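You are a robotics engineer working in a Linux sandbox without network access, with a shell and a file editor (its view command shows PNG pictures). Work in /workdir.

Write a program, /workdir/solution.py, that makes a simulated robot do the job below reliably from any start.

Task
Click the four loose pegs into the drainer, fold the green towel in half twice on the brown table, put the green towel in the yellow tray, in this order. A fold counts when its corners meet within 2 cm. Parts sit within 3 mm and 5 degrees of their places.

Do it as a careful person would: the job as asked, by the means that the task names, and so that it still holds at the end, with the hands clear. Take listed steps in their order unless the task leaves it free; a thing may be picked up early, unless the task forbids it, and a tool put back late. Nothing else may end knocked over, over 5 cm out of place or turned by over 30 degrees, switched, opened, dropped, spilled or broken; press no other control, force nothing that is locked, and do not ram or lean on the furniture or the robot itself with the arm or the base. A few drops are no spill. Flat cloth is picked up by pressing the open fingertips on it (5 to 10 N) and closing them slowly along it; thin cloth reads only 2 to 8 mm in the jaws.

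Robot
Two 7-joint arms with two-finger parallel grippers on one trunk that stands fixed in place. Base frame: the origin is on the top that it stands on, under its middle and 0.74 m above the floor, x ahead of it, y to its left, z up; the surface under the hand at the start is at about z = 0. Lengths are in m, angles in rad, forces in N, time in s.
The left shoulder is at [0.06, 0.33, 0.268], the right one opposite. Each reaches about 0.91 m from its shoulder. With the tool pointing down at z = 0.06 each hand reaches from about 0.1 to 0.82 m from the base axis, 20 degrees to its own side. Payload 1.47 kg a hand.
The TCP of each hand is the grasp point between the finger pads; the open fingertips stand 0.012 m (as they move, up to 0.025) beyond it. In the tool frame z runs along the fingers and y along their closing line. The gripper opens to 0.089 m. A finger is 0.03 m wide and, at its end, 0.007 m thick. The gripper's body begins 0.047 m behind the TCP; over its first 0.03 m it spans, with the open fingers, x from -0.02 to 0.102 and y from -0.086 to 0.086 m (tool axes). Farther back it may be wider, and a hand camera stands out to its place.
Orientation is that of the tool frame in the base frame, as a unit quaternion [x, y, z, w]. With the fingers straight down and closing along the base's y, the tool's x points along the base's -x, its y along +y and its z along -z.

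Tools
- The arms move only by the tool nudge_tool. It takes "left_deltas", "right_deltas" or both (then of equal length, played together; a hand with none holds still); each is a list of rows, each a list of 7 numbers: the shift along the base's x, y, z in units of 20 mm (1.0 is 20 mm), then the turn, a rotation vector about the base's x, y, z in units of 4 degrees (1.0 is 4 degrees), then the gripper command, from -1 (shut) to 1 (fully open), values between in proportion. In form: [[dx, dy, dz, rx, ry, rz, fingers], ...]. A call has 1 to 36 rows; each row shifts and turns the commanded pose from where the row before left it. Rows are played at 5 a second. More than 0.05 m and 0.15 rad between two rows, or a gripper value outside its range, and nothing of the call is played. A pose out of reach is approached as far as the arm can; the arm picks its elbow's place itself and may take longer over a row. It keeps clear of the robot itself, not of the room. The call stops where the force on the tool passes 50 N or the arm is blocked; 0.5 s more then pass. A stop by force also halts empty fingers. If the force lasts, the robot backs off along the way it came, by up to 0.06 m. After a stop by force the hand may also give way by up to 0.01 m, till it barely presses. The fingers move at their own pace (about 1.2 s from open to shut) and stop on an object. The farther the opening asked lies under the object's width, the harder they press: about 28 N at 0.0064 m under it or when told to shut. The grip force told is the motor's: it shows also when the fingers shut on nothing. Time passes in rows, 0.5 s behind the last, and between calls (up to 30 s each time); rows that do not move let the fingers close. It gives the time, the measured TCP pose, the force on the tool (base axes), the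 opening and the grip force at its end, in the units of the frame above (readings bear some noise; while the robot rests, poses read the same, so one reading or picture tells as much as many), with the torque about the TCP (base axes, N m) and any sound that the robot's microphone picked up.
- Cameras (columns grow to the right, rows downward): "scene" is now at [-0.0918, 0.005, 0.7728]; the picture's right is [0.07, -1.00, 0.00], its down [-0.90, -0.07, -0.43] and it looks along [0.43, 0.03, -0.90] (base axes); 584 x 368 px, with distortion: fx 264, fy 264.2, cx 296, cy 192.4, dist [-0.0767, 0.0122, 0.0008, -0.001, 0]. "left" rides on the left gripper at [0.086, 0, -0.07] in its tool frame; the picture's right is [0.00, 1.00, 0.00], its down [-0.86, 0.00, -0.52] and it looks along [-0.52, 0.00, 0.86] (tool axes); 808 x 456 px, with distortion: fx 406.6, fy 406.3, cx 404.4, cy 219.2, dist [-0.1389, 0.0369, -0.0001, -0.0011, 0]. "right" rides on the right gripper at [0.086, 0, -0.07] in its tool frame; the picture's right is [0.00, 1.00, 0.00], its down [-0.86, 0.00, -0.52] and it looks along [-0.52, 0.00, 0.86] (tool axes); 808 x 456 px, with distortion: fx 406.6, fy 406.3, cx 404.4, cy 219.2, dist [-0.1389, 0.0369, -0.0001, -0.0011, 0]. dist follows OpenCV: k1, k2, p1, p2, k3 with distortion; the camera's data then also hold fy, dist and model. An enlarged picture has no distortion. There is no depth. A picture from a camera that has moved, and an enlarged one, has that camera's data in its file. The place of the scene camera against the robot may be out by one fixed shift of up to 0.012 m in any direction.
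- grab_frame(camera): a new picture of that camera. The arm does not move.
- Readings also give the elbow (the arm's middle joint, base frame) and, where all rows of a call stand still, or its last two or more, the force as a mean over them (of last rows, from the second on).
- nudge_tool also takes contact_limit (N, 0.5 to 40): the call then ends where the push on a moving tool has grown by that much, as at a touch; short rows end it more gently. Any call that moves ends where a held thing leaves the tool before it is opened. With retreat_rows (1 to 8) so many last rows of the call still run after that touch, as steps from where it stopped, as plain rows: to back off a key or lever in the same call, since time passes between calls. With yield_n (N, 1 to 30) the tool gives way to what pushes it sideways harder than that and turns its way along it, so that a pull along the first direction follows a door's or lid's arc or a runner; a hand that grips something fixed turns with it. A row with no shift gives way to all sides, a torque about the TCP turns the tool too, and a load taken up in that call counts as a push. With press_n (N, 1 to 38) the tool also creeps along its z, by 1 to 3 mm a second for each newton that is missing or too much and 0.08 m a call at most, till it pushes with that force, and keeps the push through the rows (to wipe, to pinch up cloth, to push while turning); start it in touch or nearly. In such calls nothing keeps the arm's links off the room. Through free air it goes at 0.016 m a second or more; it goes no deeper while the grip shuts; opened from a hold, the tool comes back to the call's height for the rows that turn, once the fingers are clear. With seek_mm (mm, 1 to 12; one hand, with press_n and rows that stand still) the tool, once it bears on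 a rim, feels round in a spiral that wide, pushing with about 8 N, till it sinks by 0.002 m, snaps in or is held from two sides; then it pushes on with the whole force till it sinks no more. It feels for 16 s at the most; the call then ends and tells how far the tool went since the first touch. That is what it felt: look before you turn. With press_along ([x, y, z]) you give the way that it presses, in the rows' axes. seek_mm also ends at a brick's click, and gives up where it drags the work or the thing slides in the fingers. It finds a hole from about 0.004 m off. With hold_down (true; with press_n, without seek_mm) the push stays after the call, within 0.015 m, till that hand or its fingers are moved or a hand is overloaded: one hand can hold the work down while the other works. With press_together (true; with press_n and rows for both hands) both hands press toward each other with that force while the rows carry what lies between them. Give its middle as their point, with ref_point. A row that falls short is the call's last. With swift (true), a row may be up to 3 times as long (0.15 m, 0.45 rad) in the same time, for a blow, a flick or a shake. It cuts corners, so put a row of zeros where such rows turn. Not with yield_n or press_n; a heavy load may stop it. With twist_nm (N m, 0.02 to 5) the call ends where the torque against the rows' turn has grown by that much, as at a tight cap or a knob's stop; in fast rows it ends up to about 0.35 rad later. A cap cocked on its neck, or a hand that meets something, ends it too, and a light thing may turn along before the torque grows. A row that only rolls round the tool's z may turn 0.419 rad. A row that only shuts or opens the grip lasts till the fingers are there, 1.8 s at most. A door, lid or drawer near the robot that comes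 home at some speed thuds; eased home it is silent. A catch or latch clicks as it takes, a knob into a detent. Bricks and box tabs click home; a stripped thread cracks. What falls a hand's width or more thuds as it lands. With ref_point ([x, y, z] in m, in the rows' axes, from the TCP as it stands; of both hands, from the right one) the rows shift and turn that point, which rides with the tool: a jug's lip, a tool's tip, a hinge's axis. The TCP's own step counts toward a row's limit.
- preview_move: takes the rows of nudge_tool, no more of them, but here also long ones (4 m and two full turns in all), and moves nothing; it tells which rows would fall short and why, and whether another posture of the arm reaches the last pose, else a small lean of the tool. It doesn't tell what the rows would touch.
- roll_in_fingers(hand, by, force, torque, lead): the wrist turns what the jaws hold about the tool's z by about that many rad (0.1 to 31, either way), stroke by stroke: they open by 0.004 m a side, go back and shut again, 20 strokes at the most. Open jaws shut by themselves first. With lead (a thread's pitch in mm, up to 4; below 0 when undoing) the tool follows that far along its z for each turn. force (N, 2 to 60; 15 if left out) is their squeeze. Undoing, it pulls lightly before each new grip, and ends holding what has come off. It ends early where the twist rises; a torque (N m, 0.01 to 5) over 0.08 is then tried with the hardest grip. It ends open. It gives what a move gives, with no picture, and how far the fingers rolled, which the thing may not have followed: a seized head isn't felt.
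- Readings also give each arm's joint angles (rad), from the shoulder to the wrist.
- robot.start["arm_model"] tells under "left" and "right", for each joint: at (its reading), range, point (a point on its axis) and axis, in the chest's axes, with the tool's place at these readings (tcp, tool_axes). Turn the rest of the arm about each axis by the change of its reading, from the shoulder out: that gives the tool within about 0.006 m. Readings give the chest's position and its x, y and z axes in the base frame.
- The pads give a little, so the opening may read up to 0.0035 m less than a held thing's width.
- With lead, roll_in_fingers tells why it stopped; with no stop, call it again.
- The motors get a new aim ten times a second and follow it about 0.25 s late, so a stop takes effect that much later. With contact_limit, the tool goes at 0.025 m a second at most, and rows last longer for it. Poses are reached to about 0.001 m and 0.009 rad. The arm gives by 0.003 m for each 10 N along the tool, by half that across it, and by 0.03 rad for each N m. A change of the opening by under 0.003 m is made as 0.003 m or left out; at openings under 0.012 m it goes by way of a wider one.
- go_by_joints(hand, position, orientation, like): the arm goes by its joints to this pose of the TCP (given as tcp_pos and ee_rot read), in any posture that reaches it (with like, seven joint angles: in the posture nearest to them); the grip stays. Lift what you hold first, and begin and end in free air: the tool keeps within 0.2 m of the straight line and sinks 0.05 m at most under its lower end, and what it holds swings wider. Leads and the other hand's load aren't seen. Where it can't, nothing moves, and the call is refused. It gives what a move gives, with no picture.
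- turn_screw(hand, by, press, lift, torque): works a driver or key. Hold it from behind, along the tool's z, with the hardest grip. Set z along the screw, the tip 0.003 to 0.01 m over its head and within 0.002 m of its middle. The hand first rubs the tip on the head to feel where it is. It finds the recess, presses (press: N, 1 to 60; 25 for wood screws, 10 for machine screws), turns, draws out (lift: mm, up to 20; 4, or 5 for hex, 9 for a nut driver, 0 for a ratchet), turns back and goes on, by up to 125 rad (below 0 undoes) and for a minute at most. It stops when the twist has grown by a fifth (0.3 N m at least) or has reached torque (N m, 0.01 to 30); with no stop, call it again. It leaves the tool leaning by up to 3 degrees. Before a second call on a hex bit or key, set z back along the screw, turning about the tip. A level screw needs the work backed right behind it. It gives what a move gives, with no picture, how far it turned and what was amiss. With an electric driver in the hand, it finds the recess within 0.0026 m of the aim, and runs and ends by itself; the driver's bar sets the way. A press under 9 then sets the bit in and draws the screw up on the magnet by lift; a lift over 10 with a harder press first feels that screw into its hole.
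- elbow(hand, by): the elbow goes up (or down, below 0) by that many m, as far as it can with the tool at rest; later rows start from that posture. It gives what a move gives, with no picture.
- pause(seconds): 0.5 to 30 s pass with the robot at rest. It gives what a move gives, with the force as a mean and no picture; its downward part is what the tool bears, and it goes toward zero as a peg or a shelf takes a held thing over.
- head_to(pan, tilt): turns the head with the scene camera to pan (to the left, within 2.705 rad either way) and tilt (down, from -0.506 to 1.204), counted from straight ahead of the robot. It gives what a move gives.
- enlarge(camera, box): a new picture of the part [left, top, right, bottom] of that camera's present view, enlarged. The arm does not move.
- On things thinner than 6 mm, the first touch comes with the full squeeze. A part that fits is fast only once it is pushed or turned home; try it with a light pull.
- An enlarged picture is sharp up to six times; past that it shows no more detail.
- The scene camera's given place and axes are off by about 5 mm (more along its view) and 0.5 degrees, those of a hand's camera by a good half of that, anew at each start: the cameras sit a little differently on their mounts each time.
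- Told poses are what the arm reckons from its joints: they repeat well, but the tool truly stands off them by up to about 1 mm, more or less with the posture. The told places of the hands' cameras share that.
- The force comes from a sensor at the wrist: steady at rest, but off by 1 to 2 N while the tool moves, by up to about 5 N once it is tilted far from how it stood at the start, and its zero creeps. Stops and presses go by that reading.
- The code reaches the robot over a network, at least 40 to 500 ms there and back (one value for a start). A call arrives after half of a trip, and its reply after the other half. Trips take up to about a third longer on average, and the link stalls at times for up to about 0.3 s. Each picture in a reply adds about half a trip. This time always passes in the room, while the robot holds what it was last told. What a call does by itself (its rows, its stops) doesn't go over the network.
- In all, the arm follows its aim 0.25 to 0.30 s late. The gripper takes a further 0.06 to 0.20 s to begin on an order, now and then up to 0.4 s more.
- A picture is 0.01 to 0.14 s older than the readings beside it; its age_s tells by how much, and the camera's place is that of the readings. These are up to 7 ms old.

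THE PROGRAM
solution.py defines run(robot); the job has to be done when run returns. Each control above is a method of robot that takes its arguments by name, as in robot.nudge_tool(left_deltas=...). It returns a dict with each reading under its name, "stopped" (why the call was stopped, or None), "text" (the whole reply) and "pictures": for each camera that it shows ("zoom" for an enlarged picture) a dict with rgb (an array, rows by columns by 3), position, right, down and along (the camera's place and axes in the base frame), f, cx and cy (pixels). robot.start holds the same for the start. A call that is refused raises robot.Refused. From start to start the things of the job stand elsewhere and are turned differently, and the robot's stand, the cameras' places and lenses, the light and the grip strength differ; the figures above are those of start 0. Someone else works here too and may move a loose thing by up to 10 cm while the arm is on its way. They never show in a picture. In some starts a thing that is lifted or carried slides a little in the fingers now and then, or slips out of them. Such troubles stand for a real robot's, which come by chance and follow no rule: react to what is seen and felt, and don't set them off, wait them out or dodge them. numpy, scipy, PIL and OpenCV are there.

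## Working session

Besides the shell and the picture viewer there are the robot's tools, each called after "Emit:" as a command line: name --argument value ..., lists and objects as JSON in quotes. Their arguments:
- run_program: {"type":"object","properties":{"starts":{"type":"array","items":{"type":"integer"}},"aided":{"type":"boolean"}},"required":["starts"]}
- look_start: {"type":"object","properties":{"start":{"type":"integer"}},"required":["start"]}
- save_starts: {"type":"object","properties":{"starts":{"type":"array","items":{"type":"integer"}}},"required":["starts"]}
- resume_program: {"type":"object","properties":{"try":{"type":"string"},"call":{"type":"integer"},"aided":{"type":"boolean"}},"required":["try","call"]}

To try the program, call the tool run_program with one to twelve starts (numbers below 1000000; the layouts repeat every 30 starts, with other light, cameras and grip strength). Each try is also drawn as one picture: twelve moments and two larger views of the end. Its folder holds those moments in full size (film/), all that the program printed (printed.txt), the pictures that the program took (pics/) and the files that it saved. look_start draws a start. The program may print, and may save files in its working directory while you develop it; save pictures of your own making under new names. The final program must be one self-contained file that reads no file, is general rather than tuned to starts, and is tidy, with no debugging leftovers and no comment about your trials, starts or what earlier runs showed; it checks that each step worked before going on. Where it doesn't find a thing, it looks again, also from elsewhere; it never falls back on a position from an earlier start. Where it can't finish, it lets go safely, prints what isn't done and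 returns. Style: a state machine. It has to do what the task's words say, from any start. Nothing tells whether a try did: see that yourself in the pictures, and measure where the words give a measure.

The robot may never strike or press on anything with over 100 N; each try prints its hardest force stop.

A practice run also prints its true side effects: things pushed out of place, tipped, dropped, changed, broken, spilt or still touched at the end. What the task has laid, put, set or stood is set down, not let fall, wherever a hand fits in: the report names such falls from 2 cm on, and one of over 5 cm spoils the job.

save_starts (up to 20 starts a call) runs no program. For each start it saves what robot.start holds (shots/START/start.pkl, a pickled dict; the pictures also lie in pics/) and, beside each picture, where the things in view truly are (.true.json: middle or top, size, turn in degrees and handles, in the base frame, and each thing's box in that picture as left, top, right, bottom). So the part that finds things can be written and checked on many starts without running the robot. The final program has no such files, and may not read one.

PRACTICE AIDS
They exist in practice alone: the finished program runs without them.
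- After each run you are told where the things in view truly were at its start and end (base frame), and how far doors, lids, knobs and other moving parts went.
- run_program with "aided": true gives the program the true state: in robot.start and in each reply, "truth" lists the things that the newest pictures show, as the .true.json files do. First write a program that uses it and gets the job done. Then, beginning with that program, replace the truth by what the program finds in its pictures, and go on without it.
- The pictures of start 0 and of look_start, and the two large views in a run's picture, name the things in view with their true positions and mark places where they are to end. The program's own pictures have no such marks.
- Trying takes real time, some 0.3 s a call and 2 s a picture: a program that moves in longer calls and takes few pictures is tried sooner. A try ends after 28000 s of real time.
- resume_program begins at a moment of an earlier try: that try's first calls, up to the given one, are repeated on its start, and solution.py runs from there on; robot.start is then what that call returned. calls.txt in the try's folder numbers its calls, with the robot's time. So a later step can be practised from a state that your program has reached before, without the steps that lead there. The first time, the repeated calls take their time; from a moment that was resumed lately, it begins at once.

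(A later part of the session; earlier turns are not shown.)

```bash
cd /workdir && grep -n "" runs/069_start368/log.txt | sed -n '55,125p' | grep -v "state \| edge \|elbow" | cut -c1-210; grep -h "no tail" runs/069_start3{68,76,80}/log.txt
```

```text
56:c104 t158 v23 plan 0.4406 -0.11 tray ([0.25,0.0578] 3.091 [0.26,0.2]) -> [0.3486,0.25]
57:c109 t168 v24 tray now [-0.0999,-0.1923] 1.52
58:c113 t176 v24 rim [0.2538,0.1556,0.036] 6.232 0.0027 [0.,0.,0.]
59:c121 t198 v25 tray now [-0.0014,0.0015] 0.009907
61:c123 t200 v26   TRUTH [[0.357,-0.202,0.001],[0.262,-0.198,0.001],[0.147,-0.242,0.001],[0.205,-0.242,0.038]] open 0.19 top 0.062 tcp ([0.3593,0.2705,0.2601] [0.3602,-0.49,0.2599])
62:c125 t202 v27   TRUTH [[0.357,-0.202,0.001],[0.262,-0.198,0.001],[0.147,-0.242,0.001],[0.205,-0.242,0.038]] open 0.19 top 0.062 tcp ([0.3599,0.27,0.26] [0.3765,-0.3216,0.4])
64:c129 t210 v28 corner right ([0.356,-0.2012] -3.042 1.9) ([0.3143,-0.2181] -2.758) inf true#0 1mm z0.001
65:c137 t230 v28 nipped (right) (0.0282 0.0137 0.0133 0.0121 0.0121) w (0.0047) ([0.3144,-0.2186,0.0995])
67:c142 t246 v29   TRUTH [[0.309,-0.405,0.19],[0.259,-0.341,0.131],[0.304,-0.157,0.042],[0.248,-0.364,0.012]] open 0.17 top 0.195 tcp ([0.4507,-0.0401,0.3995] [0.291,-0.3552,0.1897])
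68:c145 t251 v30 corner left None None None 
69:c147 t257 v30 no tail
71:c152 t266 v31   TRUTH [[0.318,-0.322,0.008],[0.258,-0.278,0.029],[0.293,-0.157,0.045],[0.243,-0.354,0.012]] open 0.17 top 0.076 tcp ([0.36,0.2701,0.2601] [0.36,-0.4906,0.2603])
72:c154 t269 v32   TRUTH [[0.318,-0.322,0.008],[0.258,-0.278,0.029],[0.293,-0.157,0.045],[0.243,-0.354,0.012]] open 0.17 top 0.076 tcp ([0.36,0.2703,0.2601] [0.406,-0.3307,0.4001])
74:c158 t276 v33 corner right ([0.191,-0.2325] -0.3783 2.115) ([0.2459,-0.2074] -0.761) 0 true#1 81mm z0.029
75:c164 t289 v33 nipped (right) (0.0283 0.0082 0.0062) w (0.0027) ([0.2463,-0.2074,0.0304])
77:c169 t304 v34   TRUTH [[0.376,-0.298,0.001],[0.3,-0.226,0.001],[0.229,-0.305,0.168],[0.286,-0.396,0.006]] open 0.16 top 0.175 tcp ([0.4507,-0.0404,0.4002] [0.2911,-0.3551,0.1901])
78:c170 t307 v34 no tail
80:c175 t316 v35   TRUTH [[0.375,-0.28,0.001],[0.298,-0.226,0.001],[0.281,-0.213,0.004],[0.289,-0.387,0.001]] open 0.18 top 0.062 tcp ([0.3602,0.2695,0.2599] [0.3611,-0.4902,0.2605])
81:c177 t319 v36   TRUTH [[0.375,-0.28,0.001],[0.298,-0.226,0.001],[0.281,-0.213,0.004],[0.289,-0.387,0.001]] open 0.18 top 0.062 tcp ([0.3602,0.2695,0.2599] [0.4544,-0.3782,0.399])
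83:c181 t328 v37 corner right ([0.4113,-0.2787] 2.764 1.932) ([0.3672,-0.2694] 2.932) inf true#0 36mm z0.001
84:c188 t356 v37 nipped (right) (0.04 0.0074 0.0051) w (0.0051) ([0.3656,-0.2714,0.0327])
87:c194 t375 v38   TRUTH [[0.267,-0.34,0.102],[0.258,-0.395,0.125],[0.392,-0.186,0.006],[0.235,-0.322,0.024]] open 0.17 top 0.19 tcp ([0.4501,-0.0404,0.4007] [0.2906,-0.3539,0.1892])
88:c197 t380 v39 corner left ([0.3921,-0.1885] -1.404 1.66) ([0.3888,-0.2334] -1.644) inf true#2 3mm z0.006
89:c203 t391 v39 nipped (left) (0.0264 0.0074 0.0066) w (0.0031) ([0.3891,-0.2345,0.0276])
92:c207 t400 v39 stretch 0.278 (0.0031 0.0035) {left:False right:True} {left:inf right:inf}
93:c210 t407 v40   TRUTH [[0.221,-0.25,0.001],[0.294,-0.244,0.011],[0.242,0.059,0.024],[0.295,-0.117,0.011]] open 0.19 top 0.066 tcp ([0.2397,0.0251,0.0581] [0.2481,-0.2415,0.0579])
94:c210 t407 v40 tilt 24.1
96:c214 t414 v41   TRUTH [[0.22,-0.242,0.001],[0.304,-0.235,0.001],[0.242,0.059,0.024],[0.295,-0.116,0.011]] open 0.2 top 0.073 tcp ([0.24,0.0251,0.0585] [0.4515,-0.1803,0.3993])
97:c214 t414 v41 ear right [0.2271,-0.2795] 0.2591 0.5755 0.1216 true#0 38mm z0.001
99:c219 t425 v42   TRUTH [[0.22,-0.242,0.001],[0.304,-0.235,0.001],[0.229,0.059,0.014],[0.295,-0.116,0.011]] open 0.23 top 0.072 tcp ([0.36,0.2694,0.2595] [0.3611,-0.4895,0.2605])
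100:c221 t428 v43   TRUTH [[0.22,-0.242,0.001],[0.304,-0.235,0.001],[0.229,0.059,0.014],[0.295,-0.116,0.011]] open 0.23 top 0.072 tcp ([0.36,0.2693,0.2595] [0.3863,-0.1778,0.3996])
102:c222 t432 v43 ear right [0.2283,-0.2797] 0.2553 0.6667 0.1367 true#0 39mm z0.001
103:c222 t432 v43 ear right [0.2283,-0.2797] 0.2304 0.6466 0.1727 true#0 39mm z0.001
104:c222 t432 v43 ear right [0.2283,-0.2797] 0.2267 0.6956 0.03504 true#0 39mm z0.001
105:c225 t437 v44 corner right ([0.2273,-0.2947] 1.392 1.666) ([0.2394,-0.2514] 1.296) inf true#0 53mm z0.001
106:c230 t446 v45 corner left ([0.2363,-0.2697] 2.02 1.862) ([0.2426,-0.2252] 1.429) inf true#0 32mm z0.001
107:c237 t465 v45 nipped (left) (0.0286 0.0117 0.0097 0.0074) w (0.0043) ([0.2428,-0.2254,0.0571])
109:c242 t482 v46   TRUTH [[0.291,0.145,0.114],[0.272,0.12,0.055],[0.36,0.116,0.004],[0.349,0.078,0.053]] open 0.09 top 0.208 tcp ([0.2912,0.1342,0.1904] [0.4508,-0.1816,0.3995])
110:c243 t486 v46 no tail
112:c248 t494 v47   TRUTH [[0.287,0.082,0.016],[0.29,0.084,0.002],[0.362,0.11,0.001],[0.357,0.078,0.023]] open 0.15 top 0.081 tcp ([0.36,0.2707,0.2596] [0.3607,-0.4895,0.2602])
113:c250 t497 v48   TRUTH [[0.287,0.082,0.016],[0.29,0.084,0.002],[0.362,0.11,0.001],[0.357,0.078,0.023]] open 0.15 top 0.081 tcp ([0.4573,0.1479,0.3999] [0.3607,-0.4897,0.2602])
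115:c254 t506 v49 corner right ([0.31,0.18] -1.782 2.471) ([0.3149,0.1353] -1.462) inf true#2 87mm z0.001
116:c259 t517 v50 corner right ([0.235,0.01] 0.2137 1.533) ([0.2799,0.0135] 0.07685) inf true#0 89mm z0.016
117:c267 t532 v50 nipped (right) (0.0309 0.0109 0.0105 0.0101 0.007) w (0.0035) ([0.28,0.0132,0.0992])
119:c272 t545 v51   TRUTH [[0.257,-0.351,0.076],[0.299,-0.381,0.001],[0.324,-0.173,0.011],[0.303,-0.333,0.009]] open 0.16 top 0.196 tcp ([0.4506,-0.0403,0.4003] [0.2911,-0.3546,0.1906])
120:c273 t548 v51 no tail
122:c278 t557 v52   TRUTH [[0.255,-0.35,0.001],[0.296,-0.395,0.001],[0.307,-0.174,0.001],[0.293,-0.323,0.001]] open 0.21 top 0.066 tcp ([0.3599,0.2697,0.2599] [0.3607,-0.4906,0.2603])
123:c280 t559 v53   TRUTH [[0.255,-0.35,0.001],[0.296,-0.395,0.001],[0.307,-0.174,0.001],[0.293,-0.323,0.001]] open 0.21 top 0.066 tcp ([0.3599,0.27,0.2599] [0.4474,-0.3638,0.4])
125:c284 t564 v54 corner right ([0.2723,-0.401] 0.6411 2.002) ([0.3031,-0.3682] 0.8168) inf true#1 24mm z0.001
c147 t257 v30 no tail
c170 t307 v34 no tail
c243 t486 v46 no tail
c273 t548 v51 no tail
c296 t596 v55 no tail
c151 t235 v30 no tail
c174 t284 v34 no tail
c396 t693 v79 no tail
c427 t765 v84 no tail
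c451 t819 v88 no tail
c297 t595 v63 no tail
c326 t659 v68 no tail
```

```bash
cd /workdir && grep -n " corner \|ironed\|nipped\|stretch" runs/069_start363/log.txt | cut -c1-200
```

```text
67:c139 t214 v29 corner right ([0.3,-0.179] 2.59 1.819) ([0.2614,-0.1559] 2.602) inf true#0 15mm z0.001
68:c145 t229 v29 nipped (right) (0.0292 0.008 0.0077) w (0.0077) ([0.2622,-0.1557,0.0304])
71:c153 t251 v31 corner left ([0.416,0.0305] -2.541 1.719) ([0.3609,0.0244] -1.727) 0.0015 true#2 1mm z0.001
72:c159 t261 v31 nipped (left) (0.0253 0.0067 0.0058) w (0.0026) ([0.361,0.0239,0.0263])
74:c161 t269 v31 stretch 0.3697 (0.0026 0.0051) {left:True right:True} {left:0.0015 right:inf}
80:c171 t287 v34 corner right ([0.4085,-0.1405] 2.668 1.876) ([0.3558,-0.1458] 1.943) 0.00352 true#1 2mm z0.001
81:c177 t297 v34 nipped (right) (0.0255 0.0058 0.0045) w (0.0026) ([0.3561,-0.1457,0.0271])
83:c179 t303 v34 stretch 0.3452 (0.0026 0.0026) {left:True right:True} {left:0.0015 right:0.00352}
91:c196 t333 v39 outside corner left [0.4158,0.1797] (0.02008 true#3 43mm z0.001)
92:c200 t339 v40 far corner left [0.4169,0.183] (0.02265 true#3 47mm z0.001)
93:c207 t354 v40 ironed left
94:c211 t358 v41 far corner left [0.4189,0.1864] (0.02069 true#3 44mm z0.001)
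96:c214 t363 v42 outside corner right [0.4608,-0.1706] (0.003911 true#0 8mm z0.009)
97:c218 t369 v43 far corner right [0.4611,-0.1743] (0.001948 true#0 6mm z0.009)
99:c224 t378 v44 corner right ([0.4583,-0.179] 2.468 1.764) ([0.4009,-0.1674] 1.559) 0.003086 true#0 3mm z0.009
100:c230 t390 v44 nipped (right) (0.0254 0.0067 0.0061) w (0.0026) ([0.4019,-0.1668,0.0269])
103:c238 t409 v46 corner left ([0.3015,0.057] -1.002 1.767) ([0.3543,0.0196] -2.044) 0.001781 true#2 41mm z0.004
104:c244 t425 v46 nipped (left) (0.0263 0.0067 0.0067) w (0) ([0.3544,0.0195,0.0271])
105:c247 t428 v47 corner left ([0.3015,0.053] -1.02 1.751) ([0.3554,0.0171] -2.004) 0.002072 true#2 42mm z0.004
106:c253 t439 v47 nipped (left) (0.0252 0.0067 0.0051) w (0.0026) ([0.3554,0.016,0.0273])
108:c255 t446 v47 stretch 0.3759 (0.0026 0.0026) {left:True right:True} {left:0.002072 right:0.003086}
120:c269 t473 v51 corner right ([0.4482,-0.1387] 2.711 1.767) ([0.3912,-0.1419] 1.867) 0.001388 true#1 1mm z0.001
121:c275 t484 v51 nipped (right) (0.0253 0.0038 0.0045) w (0.0026) ([0.3916,-0.142,0.0262])
123:c278 t488 v52 corner left ([0.3387,0.2153] -1.926 1.596) ([0.2943,0.1827] -1.304) 0.001154 true#2 1mm z0.001
124:c284 t498 v52 nipped (left) (0.026 0.0061 0.0051) w (0.0026) ([0.2942,0.1821,0.0278])
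126:c286 t505 v52 stretch 0.3521 (0.0026 0.0026) {left:True right:True} {left:0.001154 right:0.001388}
134:c303 t534 v57 outside corner left [0.4633,0.1679] (0.01111 true#3 35mm z0.001)
135:c307 t540 v58 far corner left [0.4614,0.169] (0.01734 true#3 34mm z0.001)
136:c314 t555 v58 ironed left
137:c318 t560 v59 far corner left [0.4617,0.167] (0.01529 true#3 31mm z0.001)
139:c321 t564 v60 outside corner right [0.4502,-0.2026] (0 true#0 1mm z0.003)
140:c325 t570 v61 far corner right [0.4502,-0.2026] (0 true#0 1mm z0.003)
142:c331 t579 v62 corner right ([0.4488,-0.2045] 2.349 1.902) ([0.3945,-0.1881] 1.484) 0.003184 true#0 1mm z0.003
143:c337 t591 v62 nipped (right) (0.0258 0.0067 0.0061) w (0.0026) ([0.3946,-0.1878,0.0271])
146:c345 t612 v64 corner left ([0.336,0.083] -1.223 1.688) ([0.379,0.0481] -1.931) 0.000944 true#2 1mm z0.001
147:c351 t628 v64 nipped (left) (0.0258 0.0067 0.0061) w (0.0061) ([0.3809,0.0476,0.0268])
149:c353 t637 v64 stretch 0.4041 (0.0026 0.0026) {left:True right:True} {left:0.05494 right:0.003184}
155:c363 t656 v67 corner left ([0.398,0.109] -2.293 2.571) ([0.3746,0.1016] -2.043) 0.01569 true#3 36mm z0.001
156:c370 t671 v67 ironed left
157:c372 t673 v68 corner left ([0.399,0.109] -2.267 2.606) ([0.3767,0.1012] -2.03) 0.01556 true#3 36mm z0.001
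158:c378 t684 v68 nipped (left) (0.0259 0.0058 0.0051) w (0.0026) ([0.3777,0.1005,0.027])
160:c380 t690 v68 stretch 0.3499 (0.0026 0.0026) {left:True right:True} {left:0.01556 right:0.003184}
174:c394 t716 v72 corner left ([0.4505,0.1813] -2.335 1.71) ([0.3969,0.1642] -1.549) 0 true#2 2mm z0.001
175:c400 t729 v72 nipped (left) (0.0255 0.0067 0.0058) w (0.0026) ([0.3968,0.1639,0.0264])
177:c403 t733 v73 corner right ([0.4305,-0.1942] 2 2.371) ([0.3933,-0.1784] 1.517) 0.01419 true#1 17mm z0.001
178:c410 t748 v73 ironed right
179:c412 t750 v74 corner right ([0.4295,-0.1932] 1.975 2.406) ([0.3932,-0.1772] 1.522) 0.01466 true#1 18mm z0.001
180:c418 t762 v74 nipped (right) (0.0264 0.0061 0.0048) w (0.0026) ([0.3925,-0.1772,0.0269])
182:c420 t768 v74 stretch 0.3525 (0.0026 0.0026) {left:True right:True} {left:0 right:0.01466}
197:c434 t792 v78 corner right ([0.445,-0.2015] 2.362 1.74) ([0.3891,-0.1856] 1.53) 0.002298 true#0 3mm z0.008
198:c440 t802 v78 nipped (right) (0.0257 0.0064 0.0067) w (0.0026) ([0.3885,-0.1849,0.0271])
200:c443 t806 v79 corner left ([0.4515,0.1605] -2.434 2.033) ([0.3982,0.1507] -1.555) 0.006055 true#3 1mm z0.001
201:c449 t817 v79 nipped (left) (0.0256 0.0064 0.0058) w (0.0026) ([0.3989,0.1502,0.0262])
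203:c451 t823 v79 stretch 0.3519 (0.0026 0.0026) {left:True right:True} {left:0.006055 right:0.002298}
```

```bash
cd /workdir && cp -r src src_old_2035 && wc -l src/* && cat src/00_head.py src/20_motion.py
```

```text
    63 src/00_head.py
   164 src/10_camera.py
   246 src/20_motion.py
   204 src/30_things.py
   168 src/40_towel.py
    57 src/50_job.py
   203 src/55_pegs.py
   143 src/58_room.py
   333 src/60_spread.py
   289 src/65_fold.py
    64 src/90_run.py
  1934 total
"""Click four pegs into the drainer, spread and fold the towel twice, and lay it in the tray."""
import contextlib
import itertools
from collections import namedtuple
from functools import cached_property

import cv2
import numpy as np
from scipy import ndimage, optimize
from scipy.spatial.transform import Rotation

# ---------------------------------------------------------------- the robot (m, rad)
HANDS = ("left", "right")
SIDE = {"left": 1.0, "right": -1.0}
OTHER = {"left": "right", "right": "left"}
BASE = {hand: np.array([0.06, 0.33 * SIDE[hand]]) for hand in HANDS}
SHOULDER_Z = 0.268
WRIST_BACK, WRIST_ASIDE = 0.247, 0.076      # the wrist's middle, from the TCP
WRIST_RANGE = (0.21, 0.615)                 # its comfortable distances from the shoulder
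UPPER_ARM, FOREARM = 0.298, 0.351
SHOULDER_ZERO, ELBOW_ZERO = 0.177, 3.541    # the upper arm's slant and the elbow's angle when their joints read zero
ELBOW_BACK, ELBOW_ASIDE = 0.14, 0.06        # how far the elbow may go behind the shoulder, and outside it
MAX_OPENING = 0.089
TIPS = 0.025                                # the shut fingertips stand this far beyond the TCP
ROW_SHIFT, ROW_TURN, MAX_ROWS = 0.02, np.radians(4.0), 36
UP = np.array([0.0, 0.0, 1.0])


class Setback(Exception):
    """A step did not work; the state machine looks again and decides how to go on."""


class Slipped(Setback):
    """What was held has left the fingers."""


def wrap(angle):
    return (angle + np.pi) % (2 * np.pi) - np.pi


def unit(vector):
    return np.asarray(vector, float) / np.maximum(np.linalg.norm(vector, axis=-1, keepdims=True), 1e-9)


def heading(vector):
    return np.arctan2(vector[1], vector[0])


def direction(angle):
    return np.stack([np.cos(angle), np.sin(angle)], -1)


def across(vector):
    return np.asarray(vector)[..., 1::-1] * (-1.0, 1.0)


def at(xy, z):
    xy = np.asarray(xy, float)[..., :2]
    return np.concatenate([xy, np.broadcast_to(z, xy.shape[:-1])[..., None]], -1)


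def distance(a, b):
    return float(np.linalg.norm(np.asarray(a, float) - np.asarray(b, float)))
# ---------------------------------------------------------------- moving the arms
class Pose(namedtuple("Pose", "p az lean", defaults=(np.zeros(2),))):
    """The TCP's place; az: where the hand's camera side points; lean: where to and how far the fingers slant."""

    def rotation(self):
        return slant(self.lean) * Rotation.from_euler("yz", [np.pi, self.az - np.pi])


def slant(lean):
    return Rotation.from_rotvec(at(-across(lean), 0.0))


def radial(hand, point):
    """Direction from the arm's base to a point."""
    return heading(np.asarray(point)[:2] - BASE[hand])


def arm_shape(hand, place, lean):
    """With the elbow up and the tool leaning outward: the wrist's distance from the shoulder, the upper arm's slant."""
    out = distance(place[:2], BASE[hand]) - WRIST_BACK * np.sin(lean) - WRIST_ASIDE * np.cos(lean)
    up = place[2] - SHOULDER_Z + WRIST_BACK * np.cos(lean) - WRIST_ASIDE * np.sin(lean)
    wrist = np.hypot(out, up)
    return wrist, np.arctan2(out, up) - angle_between(UPPER_ARM, wrist, FOREARM)


def angle_between(a, b, opposite):
    """The angle between two sides of a triangle."""
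    return np.arccos(np.clip((a ** 2 + b ** 2 - opposite ** 2) / (2 * a * b), -1, 1))


def lean_needed(hand, place):
    """The least outward lean (inward below zero) that keeps the wrist well within reach and the elbow off walls."""
    leans = np.radians(sorted(range(-44, 61, 2), key=abs))
    wrist, upper_arm = arm_shape(hand, place, leans)
    allowed = ELBOW_ASIDE / max(-SIDE[hand] * np.sin(radial(hand, place)), ELBOW_ASIDE / ELBOW_BACK)
    too_far_back = np.maximum(-UPPER_ARM * np.sin(upper_arm) - allowed, 0)
    return leans[np.argmin(np.abs(wrist - np.clip(wrist, *WRIST_RANGE)) + too_far_back)]


def easy(hand, place, az=None):
    """A pose at that place, as upright as the arm's reach allows; unless told, the camera points outward."""
    place, outward = np.asarray(place, float), radial(hand, place)
    return Pose(place, outward if az is None else az, lean_needed(hand, place) * direction(outward))


def raised(hand, pose, z):
    """The pose at another height, leaning as much more as the arm needs there."""
    return Pose(at(pose.p, z), pose.az, pose.lean + easy(hand, at(pose.p, z)).lean)


def unwound(hand, pose):
    """The same pose, its azimuth counted so that the last joint never has to pass its stop."""
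    outward = radial(hand, pose.p)
    return pose._replace(az=outward + wrap(pose.az - outward))


def blend(a, b, share):
    return Pose(*(x + (y - x) * share for x, y in zip(a, b)))


def swing(hand, start, end, count=None):
    """Poses that lead from start to end round the arm's own base instead of across it."""
    first, turn = radial(hand, start.p), wrap(radial(hand, end.p) - radial(hand, start.p))
    count = count or int(abs(turn) / 0.45) + 1
    end, poses = unwound(hand, end), []
    for share in np.arange(1, count + 1) / count:
        reach = np.interp(share, (0, 1), [distance(pose.p[:2], BASE[hand]) for pose in (start, end)])
        pose = blend(start, end, share)
        poses.append(pose._replace(p=at(BASE[hand] + reach * direction(first + share * turn), pose.p[2])))
    return poses


class Arms:
    """The robot's controls, with the newest readings kept."""

    def __init__(self, robot):
        self.robot = robot
        self.reading = robot.start
        self.heard = ""
        self.mount = {hand: np.zeros(6) for hand in HANDS}
        self.asked = {hand: 0.0 if self.squeeze(hand) > 3 else self.opening(hand) for hand in HANDS}

    def call(self, control, **arguments):
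        try:
            reply = getattr(self.robot, control)(**arguments)
        except self.robot.Refused as refusal:
            raise Setback(f"{control} was refused: {refusal}") from None
        if "left_tcp_pos" in reply:
            self.reading = reply
        self.heard += str(reply.get("heard", ""))
        return reply

    # readings
    def place(self, hand):
        return np.array(self.reading[hand + "_tcp_pos"], float)

    def rotation(self, hand):
        return Rotation.from_quat(self.reading[hand + "_ee_rot"])

    def force(self, hand):
        return np.array(self.reading[hand + "_ft_force"], float)

    def opening(self, hand):
        return float(self.reading[hand + "_gripper_width"])

    def squeeze(self, hand):
        return float(self.reading[hand + "_grasp_force"])

    def pose(self, hand):
        place, fingers = self.place(hand), self.rotation(hand).apply(UP)
        lean = unit(fingers[:2]) * np.arctan2(np.hypot(*fingers[:2]), -fingers[2])
        az = heading((slant(lean).inv() * self.rotation(hand)).apply((1.0, 0.0, 0.0)))
        wound = radial(hand, place) + SIDE[hand] * self.reading[hand + "_joint angles"][6]
        return Pose(place, wound + wrap(az - wound), lean)

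    # pictures
    def picture(self, camera):
        return self.call("grab_frame", camera=camera)["pictures"][camera]

    def look(self, camera):
        picture = self.picture(camera)
        return hand_view(picture, self.place(camera), self.mount[camera]) if camera in HANDS else View(picture)

    def enlarge(self, camera, view, points, margin):
        """An enlarged picture of the part of the present view that holds the points."""
        pixels = view.project(points)
        low = np.clip(pixels.min(0) - margin, 0, view.size - 24)
        high = np.clip(pixels.max(0) + margin, low + 20, view.size - 1)
        reply = self.call("enlarge", camera=camera, box=[int(v) for v in (*low, *high)])
        return View(reply["pictures"]["zoom"], view.shift, view.turn)

    # moves
    def _rows(self, ways, step):
        """Rows that take each hand through its poses, all hands in step."""
        tracks = {hand: [self.pose(hand)] for hand in ways}
        for stage in zip(*ways.values()):
            legs = {hand: (tracks[hand][-1], unwound(hand, pose)) for hand, pose in zip(ways, stage)}
            length = max(max(distance(a.p, b.p) / step, np.hypot(b.az - a.az, distance(a.lean, b.lean)) / (3.2 * step))
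                         for a, b in legs.values())
            count = max(1, int(np.ceil(length - 0.02)))
            for hand, (a, b) in legs.items():
                tracks[hand] += [blend(a, b, k / count) for k in range(1, count + 1)]
        rows = {}
        for hand, track in tracks.items():
            turns = [self.rotation(hand)] + [pose.rotation() for pose in track[1:]]
            fingers = self.fingers(self.asked[hand])
            rows[hand] = [[*((b.p - a.p) / ROW_SHIFT), *((s * r.inv()).as_rotvec() / ROW_TURN), fingers]
                          for a, b, r, s in zip(track, track[1:], turns, turns[1:])]
        return rows

    @staticmethod
    def fingers(opening):
        return float(np.clip(2 * opening / MAX_OPENING - 1, -1, 1))

    def play(self, rows, **options):
        """Plays rows; tells whether they ended at a touch that was asked for."""
        for first in range(0, len(next(iter(rows.values()))), MAX_ROWS):
            part = {hand + "_deltas": np.array(part[first:first + MAX_ROWS], float).tolist()
                    for hand, part in rows.items()}
            reply = self.call("nudge_tool", **part, **options)
            if reply["stopped"]:
                if "as much as was asked" in reply["stopped"]:
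                    return True
                raise (Slipped if "left the tool" in reply["stopped"] else Setback)(reply["stopped"])
        return False

    def travel(self, ways, step=0.045, openings=None, slack=0.004, **options):
        """Moves one or both hands through lists of poses; tells whether a touch ended the move."""
        self.asked.update(openings or {})
        for _ in range(2):
            if self.play(self._rows(ways, step), **options):
                return True
            ways = {hand: way[-1:] for hand, way in ways.items() if distance(self.place(hand), way[-1].p) > slack}
            if not ways:
                return False
        raise Setback(f"the {' and '.join(ways)} hand fell short of its aim")

    def go(self, hand, *poses, opening=None, **options):
        return self.travel({hand: poses}, openings=None if opening is None else {hand: opening}, **options)

    def swing_to(self, hand, pose, *then, **options):
        return self.go(hand, *swing(hand, self.pose(hand), pose), *then, **options)

    def press(self, hand, force, rows, shift=(0.0, 0.0)):
        """Pushes straight down with that force, meanwhile shifting sideways."""
        row = [*(np.asarray(shift) / rows / ROW_SHIFT), 0, 0, 0, 0, self.fingers(self.asked[hand])]
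        self.play({hand: [row] * rows}, press_n=force, press_along=[0, 0, -1])

    def shifted(self, hand, shift):
        pose = self.pose(hand)
        return pose._replace(p=pose.p + np.asarray(shift, float))

    def grip(self, openings):
        self.asked.update(openings)
        for _ in range(2):
            with contextlib.suppress(Slipped):
                return self.play({hand: [[0] * 6 + [self.fingers(opening)]] for hand, opening in openings.items()})

    def ease_fingers(self, towards, widths, **options):
        """Takes the fingers slowly through these openings; the finger on the side toward stays where it is."""
        self.asked.update({hand: widths[-1] for hand in towards})
        with contextlib.suppress(Slipped):
            self.play({hand: [[*(toward * (before - width) / 2 / ROW_SHIFT), 0, 0, 0, 0, self.fingers(width)]
                              for before, width in zip([widths[0], *widths], widths)]
                       for hand, toward in towards.items()}, **options)

    def steer(self, hand, steps, **options):
        """Plays one row for each pair of a pose and an opening."""
        poses = [self.pose(hand)] + [unwound(hand, pose) for pose, _ in steps]
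        turns = [self.rotation(hand)] + [pose.rotation() for pose in poses[1:]]
        self.asked[hand] = steps[-1][1]
        with contextlib.suppress(Slipped):
            self.play({hand: [[*((b.p - a.p) / ROW_SHIFT), *((s * r.inv()).as_rotvec() / ROW_TURN), self.fingers(opening)]
                              for a, b, r, s, (_, opening) in zip(poses, poses[1:], turns, turns[1:], steps)]},
                      **options)

    def raise_elbows(self):
        """Brings an elbow that has drifted to the side, where there may be a wall, back over its arm."""
        for hand in HANDS:
            aside = across(direction(radial(hand, self.place(hand)))) @ (self.reading[hand + "_elbow"][:2] - BASE[hand])
            if abs(aside) > 0.08:
                was, tcp = np.array(self.reading[hand + "_elbow"]), self.place(hand)
                self.call("elbow", hand=hand, by=0.25)
                note("elbow", hand, aside, was, np.array(self.reading[hand + "_elbow"]), self.place(hand) - tcp)

    def reachable(self, ways):
        """Asks the robot whether the hands can go through these poses from where they are."""
        rows = self._rows(ways, 0.3)
        try:
            reply = self.call("preview_move", **{hand + "_deltas": np.array(part).tolist() for hand, part in rows.items()})
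        except Setback:
            return False
        return "fall short" not in reply["text"]

    def take_posture(self, hand, pose):
        """Goes to a pose by the joints, into the posture with the elbow straight up."""
        outward = radial(hand, pose.p)
        lean = pose.lean @ direction(outward)
        wrist, upper_arm = arm_shape(hand, pose.p, lean)
        shoulder, elbow = upper_arm - SHOULDER_ZERO, ELBOW_ZERO - angle_between(UPPER_ARM, FOREARM, wrist)
        like = [-SIDE[hand] * outward, shoulder, 0.0, elbow, 0.0, np.pi - shoulder - elbow - lean,
                SIDE[hand] * wrap(pose.az - outward)]
        reply = self.call("go_by_joints", hand=hand, position=pose.p.tolist(),
                          orientation=pose.rotation().as_quat().tolist(), like=like)
        if reply["stopped"]:
            raise Setback(reply["stopped"])
```

```bash
cd /workdir && cat src/50_job.py src/55_pegs.py
```

```text
# ---------------------------------------------------------------- the job: looking round
def lookout(hand, x=0.42, y=0.28):
    return Pose(np.array([x, y * SIDE[hand], 0.38]), 0.0, np.radians([12, 0]))


class Worker:
    """What all states share: the arms, what has been found, and looking round."""

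    def __init__(self, robot):
        self.arms = Arms(robot)
        self.table = self.tray = self.drainer = self.block = self.head_view = None
        self.calibrated = set()

    def begin(self):
        for hand in sorted(HANDS, key=lambda hand: -abs(self.arms.place(hand)[1])):
            self.arms.take_posture(hand, lookout(hand))
        self.arms.call("head_to", pan=0.0, tilt=1.12)
        return self.survey

    def calibrated_look(self, hand):
        """A picture with the fingers open, which also tells how the camera sits if that isn't known yet."""
        arms = self.arms
        picture = arms.picture(hand)
        mount = None if hand in self.calibrated else find_mount(View(picture))
        if mount is not None:
            arms.mount[hand] = mount
            self.calibrated.add(hand)
        return hand_view(picture, arms.place(hand), arms.mount[hand])

    def look_round(self, x=0.42, y=0.28):
        """Pictures of the whole table from both hands, with open and with shut fingers, and from the head."""
        arms = self.arms
        for hand in HANDS:
            if distance(arms.place(hand), lookout(hand, x, y).p) > 0.01 or arms.opening(hand) < 0.085:
                arms.swing_to(hand, lookout(hand, x, y), opening=MAX_OPENING)
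        arms.grip({hand: MAX_OPENING for hand in HANDS})
        views = [self.calibrated_look(hand) for hand in HANDS]
        arms.grip({hand: 0.012 for hand in HANDS})
        return views + [arms.look(camera) for camera in (*HANDS, "scene")]

    def note_drainer(self, drainer):
        """Keeps the drainer's pose, its sockets numbered as before."""
        if self.drainer is not None and abs(wrap(drainer.yaw - self.drainer.yaw)) > np.pi / 2:
            drainer = drainer._replace(yaw=drainer.yaw + np.pi)
        self.drainer = drainer

    def survey_things(self):
        """Finds the table and what stands on it, looking again from elsewhere if something is missed."""
        for spot in ((0.42, 0.28), (0.36, 0.17), (0.40, 0.38)):
            views = self.look_round(*spot)
            self.table = self.table or find_table(views)
            tray, drainer = find_tray(views, self.table), find_drainer(views[:-1], self.table)
            if tray and drainer:
                self.tray, self.head_view = tray, views[-1]
                self.note_drainer(drainer)
                return views
        raise Setback("the tray or the drainer was not found")
# ---------------------------------------------------------------- the job: the pegs
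PEG_COUNT = 4
PEG_GRIP = 0.092            # TCP above the collar's underside: the top is held, the hand clears other pegs
CARRY_Z, PEG_OPENING = 0.26, 0.03
PEG_ENTERED = 0.010         # a peg that stands less than this above its seat is in the socket, not on its rim
PEG_TAPS = 0.003 * np.array([(0, 0), (1, 0), (-1, 0), (0, 1), (0, -1), (2, 0), (-2, 0), (1, 1), (1, -1), (-1, 1), (-1, -1)])
PEG_LEANS, PEG_TURNS = np.radians([-15, -7, 0]), np.radians([0, 25, -25, 50, -50, 75, -75, 100, -100])


class PegWorker(Worker):
    """The states that take the pegs from the block and click them into the drainer."""

    def __init__(self, robot):
        super().__init__(robot)
        self.free_sockets = None
        self.hand, self.lean, self.turn = "left", PEG_LEANS[0], 0.0
        self.peg_from = None        # where the held peg stood
        self.socket = None          # where it is to go
        self.seated = 0.0           # the TCP's height when it is home
        self.standing = False       # whether it has been let go in its socket, but isn't known to be fast

    def over(self, xy, z, outward=0.0):
        """The peg hand above a place; with no turn its camera is on the far side from the arm's base."""
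        az = radial(self.hand, xy) + self.turn
        return Pose(at(xy + outward * direction(az), z), az, self.lean * direction(az))

    def choose_attitude(self, way, leans=None, turns=PEG_TURNS):
        """Sets the first lean and turn with which the hand can go the way."""
        for self.turn, self.lean in itertools.product(turns, [self.lean] if leans is None else leans):
            poses = way()
            if self.arms.reachable({self.hand: swing(self.hand, self.arms.pose(self.hand), poses[0]) + poses[1:]}):
                return poses
        raise Setback("the hand cannot get there")

    def view_from_above(self, xy, z, outward, leans=None, **options):
        self.arms.swing_to(self.hand, *self.choose_attitude(lambda: [self.over(xy, z, outward)], leans), **options)

    def survey(self):
        views = self.survey_things()
        block, pegs, quality = max((find_block(view, self.table, self.drainer, self.block) for view in views),
                                   key=lambda found: found[2])
        if quality < 0.25 or not pegs:
            raise Setback("no peg was found")
        self.block = block
        self.hand = min(HANDS, key=lambda hand: max(distance(BASE[hand], box.centre) for box in (block, self.drainer)))
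        return self.fetch_peg if self.free_sockets is not None else self.count_sockets

    def count_sockets(self):
        views = []
        for outward in (0.10, 0.05):
            self.view_from_above(self.drainer.centre, CARRY_Z, outward, PEG_LEANS, opening=MAX_OPENING)
            views.append(self.calibrated_look(self.hand))
        self.follow_drainer(views)
        freeness = [socket_freeness(views, middle) for middle in self.drainer.place(SOCKETS)]
        note("freeness", np.round(freeness, 2))
        free = sorted(np.argsort(freeness)[-PEG_COUNT:])
        if min(freeness[k] for k in free) < 0.4:
            raise Setback("the drainer's free sockets were not all seen")
        self.free_sockets = free
        return self.fetch_peg

    def follow_drainer(self, views):
        """Finds the drainer afresh in close pictures; it may have been moved."""
        drainer, score = fit_drainer(views, self.drainer)
        note("drainer", score, drainer.centre - self.drainer.centre)
        if score < 0.2:
            drainer = find_drainer(views, self.table) or find_drainer([self.arms.look("scene")], self.table)
        if drainer is None:
            raise Setback("the drainer was not found")
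        self.note_drainer(drainer)

    def fetch_peg(self):
        arms, hand = self.arms, self.hand
        self.view_from_above(self.block.centre, 0.21, 0.04, PEG_LEANS, opening=MAX_OPENING)
        block, pegs, quality = find_block(arms.look(hand), self.table, self.drainer, self.block)
        note("block", quality, len(pegs))
        if quality < 0.25 or not pegs:
            raise Setback("the block is no longer where it was")
        self.block, peg = block, pegs[0]
        nearest = min(distance(socket, BASE[hand]) for socket in self.drainer.place(SOCKETS[self.free_sockets]))
        arms.asked[hand] = PEG_OPENING
        self.choose_attitude(lambda: [self.over(peg, z) for z in (0.165, BLOCK_TOP + PEG_GRIP - 0.012, CARRY_Z)],
                             PEG_LEANS[:1] if nearest < 0.19 else PEG_LEANS)
        arms.go(hand, self.over(peg, 0.165), step=0.02)
        peg, score = fit_peg([arms.look(hand)], peg, BLOCK_TOP)
        note("peg", peg, score, np.degrees(self.lean))
        if score < 0.25:
            raise Setback("the peg is no longer where it was")
        if arms.go(hand, self.over(peg, 0.15), self.over(peg, BLOCK_TOP + PEG_GRIP), contact_limit=6):
            raise Setback("the fingers met something above the peg")
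        arms.grip({hand: 0.0})
        self.peg_from = peg
        if not self.holds_peg():
            raise Setback("the fingers missed the peg")
        arms.go(hand, self.over(peg, 0.14), step=0.012)
        arms.go(hand, self.over(peg, CARRY_Z), step=0.03)
        return self.aim_peg

    def holds_peg(self):
        return self.arms.asked[self.hand] == 0 and 0.008 < self.arms.opening(self.hand) < 0.016

    def aim_peg(self):
        """Takes the peg over the next free socket, and sees where that is and how far the peg hangs down."""
        arms, hand = self.arms, self.hand
        self.view_from_above(self.drainer.centre, CARRY_Z, 0.07, step=0.035)
        self.follow_drainer([arms.look(hand)])
        socket = self.drainer.place(SOCKETS[self.free_sockets[0]])
        others = np.delete(self.drainer.place(SOCKETS), self.free_sockets, 0) - socket
        sights = direction(radial(hand, socket) + PEG_TURNS)
        hidden = np.any((sights @ others.T > 0) & (sights @ others.T < 0.085) & (np.abs(across(sights) @ others.T) < 0.02), 1)
        way = self.choose_attitude(lambda: [self.over(socket, z) for z in (CARRY_Z, 0.165, 0.112)],
                                   turns=PEG_TURNS[~hidden])
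        arms.go(hand, *way[:2], step=0.03)
        if not self.holds_peg():
            raise Setback("the peg slipped out")
        view = arms.look(hand)
        self.socket, score = fit_socket(view, socket)
        tcp = arms.place(hand)
        (hang,), _ = climb(lambda hangs: peg_match(view, tcp - hangs * UP), (PEG_GRIP + 0.01,), (0.001,), 3, 15)
        self.seated = SOCKET_RIM + max(hang, PEG_GRIP)
        note("socket", self.socket, score, "held", hang, np.degrees(self.turn))
        if score < 0.25:
            raise Setback("the socket is no longer where it was")
        arms.heard = ""
        return self.enter_socket

    def enter_socket(self):
        """Taps the peg's tip down where the socket was seen, and round there, until it sinks in."""
        arms, hand = self.arms, self.hand
        for xy in Box(self.socket, radial(hand, self.socket) + self.turn, None).place(PEG_TAPS):
            arms.go(hand, self.over(xy, self.seated + 0.028), self.over(xy, self.seated), contact_limit=4)
            arms.press(hand, 8, 5)
            note("tap", arms.place(hand) - at(self.socket, self.seated), arms.heard)
            if arms.place(hand)[2] < self.seated + PEG_ENTERED:
                self.socket = xy
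                return self.seat_peg
            arms.go(hand, arms.shifted(hand, 0.018 * UP), step=0.01, slack=0.02)
            if not self.holds_peg():
                break
        raise Setback("the peg did not enter its socket")

    def seat_peg(self):
        """Pushes the peg until it clicks."""
        arms, hand = self.arms, self.hand
        shifted = np.zeros(2)
        for force in (17, 23):
            if "snap" not in arms.heard:
                drift = self.socket - arms.place(hand)[:2]
                arms.press(hand, force, 7, drift)
                shifted += drift
                note("press", force, arms.place(hand) - at(self.socket, self.seated), arms.heard)
        arms.press(hand, 1.5, 5, -shifted)
        self.standing = True
        arms.grip({hand: PEG_OPENING})
        arms.go(hand, arms.shifted(hand, 0.09 * UP), step=0.03)
        return self.next_peg if "snap" in arms.heard and not P.get('deaf') else self.press_peg

    def press_peg(self):
        """No click was heard: pushes on the peg's top with shut fingers, and feels whether it is down."""
        arms, hand, top = self.arms, self.hand, SOCKET_RIM + PEG_LENGTH + TIPS
        arms.go(hand, *self.choose_attitude(lambda: [self.over(self.socket, 0.21)]), step=0.03, opening=PEG_OPENING)
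        place, score = fit_peg([arms.look(hand)], self.socket, SOCKET_RIM)
        note("standing", place, score)
        if score < 0.2:
            self.standing = False
            raise Setback("the peg does not stand in its socket")
        arms.grip({hand: 0.0})
        way = self.choose_attitude(lambda: [self.over(place, top + TIPS * (np.cos(self.lean) - 1) + rise, -TIPS * self.lean)
                                            for rise in (0.03, 0.012, -0.004)])
        arms.go(hand, *way[:2], step=0.02)
        arms.go(hand, way[2], contact_limit=4)
        arms.press(hand, 26, 8)
        arms.press(hand, 3, 5)
        proud = arms.place(hand)[2] - top
        note("proud", proud, arms.heard)
        arms.go(hand, arms.shifted(hand, 0.06 * UP), step=0.03)
        if abs(proud) > 0.003 and "snap" not in arms.heard:
            raise Setback("the peg did not click")
        return self.next_peg

    def next_peg(self):
        self.standing = False
        self.free_sockets.pop(0)
        return self.fetch_peg if self.free_sockets else self.pegs_done

    def clear_peg_hand(self):
        """After a setback: lifts the hand clear, with its peg unless that already stands in a socket."""
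        arms, hand = self.arms, self.hand
        place = arms.place(hand)
        self.standing |= bool(self.holds_peg() and self.drainer.outside(place) < 0 and place[2] < self.seated + PEG_ENTERED)
        if self.standing or not self.holds_peg():
            arms.grip({hand: PEG_OPENING})
        if place[2] < CARRY_Z - 0.02:
            arms.go(hand, arms.shifted(hand, (CARRY_Z - 0.02 - place[2]) * UP), step=0.02, slack=0.03)
        return self.press_peg if self.standing else self.aim_peg if self.holds_peg() else self.survey

    def put_peg_back(self):
        arms, hand = self.arms, self.hand
        way = self.choose_attitude(lambda: [self.over(self.peg_from, z) for z in (CARRY_Z, 0.15, BLOCK_TOP + PEG_GRIP)])
        arms.swing_to(hand, *way[:2], step=0.03)
        arms.go(hand, way[2], contact_limit=4)
        arms.grip({hand: PEG_OPENING})
        arms.go(hand, way[0], step=0.03)
```

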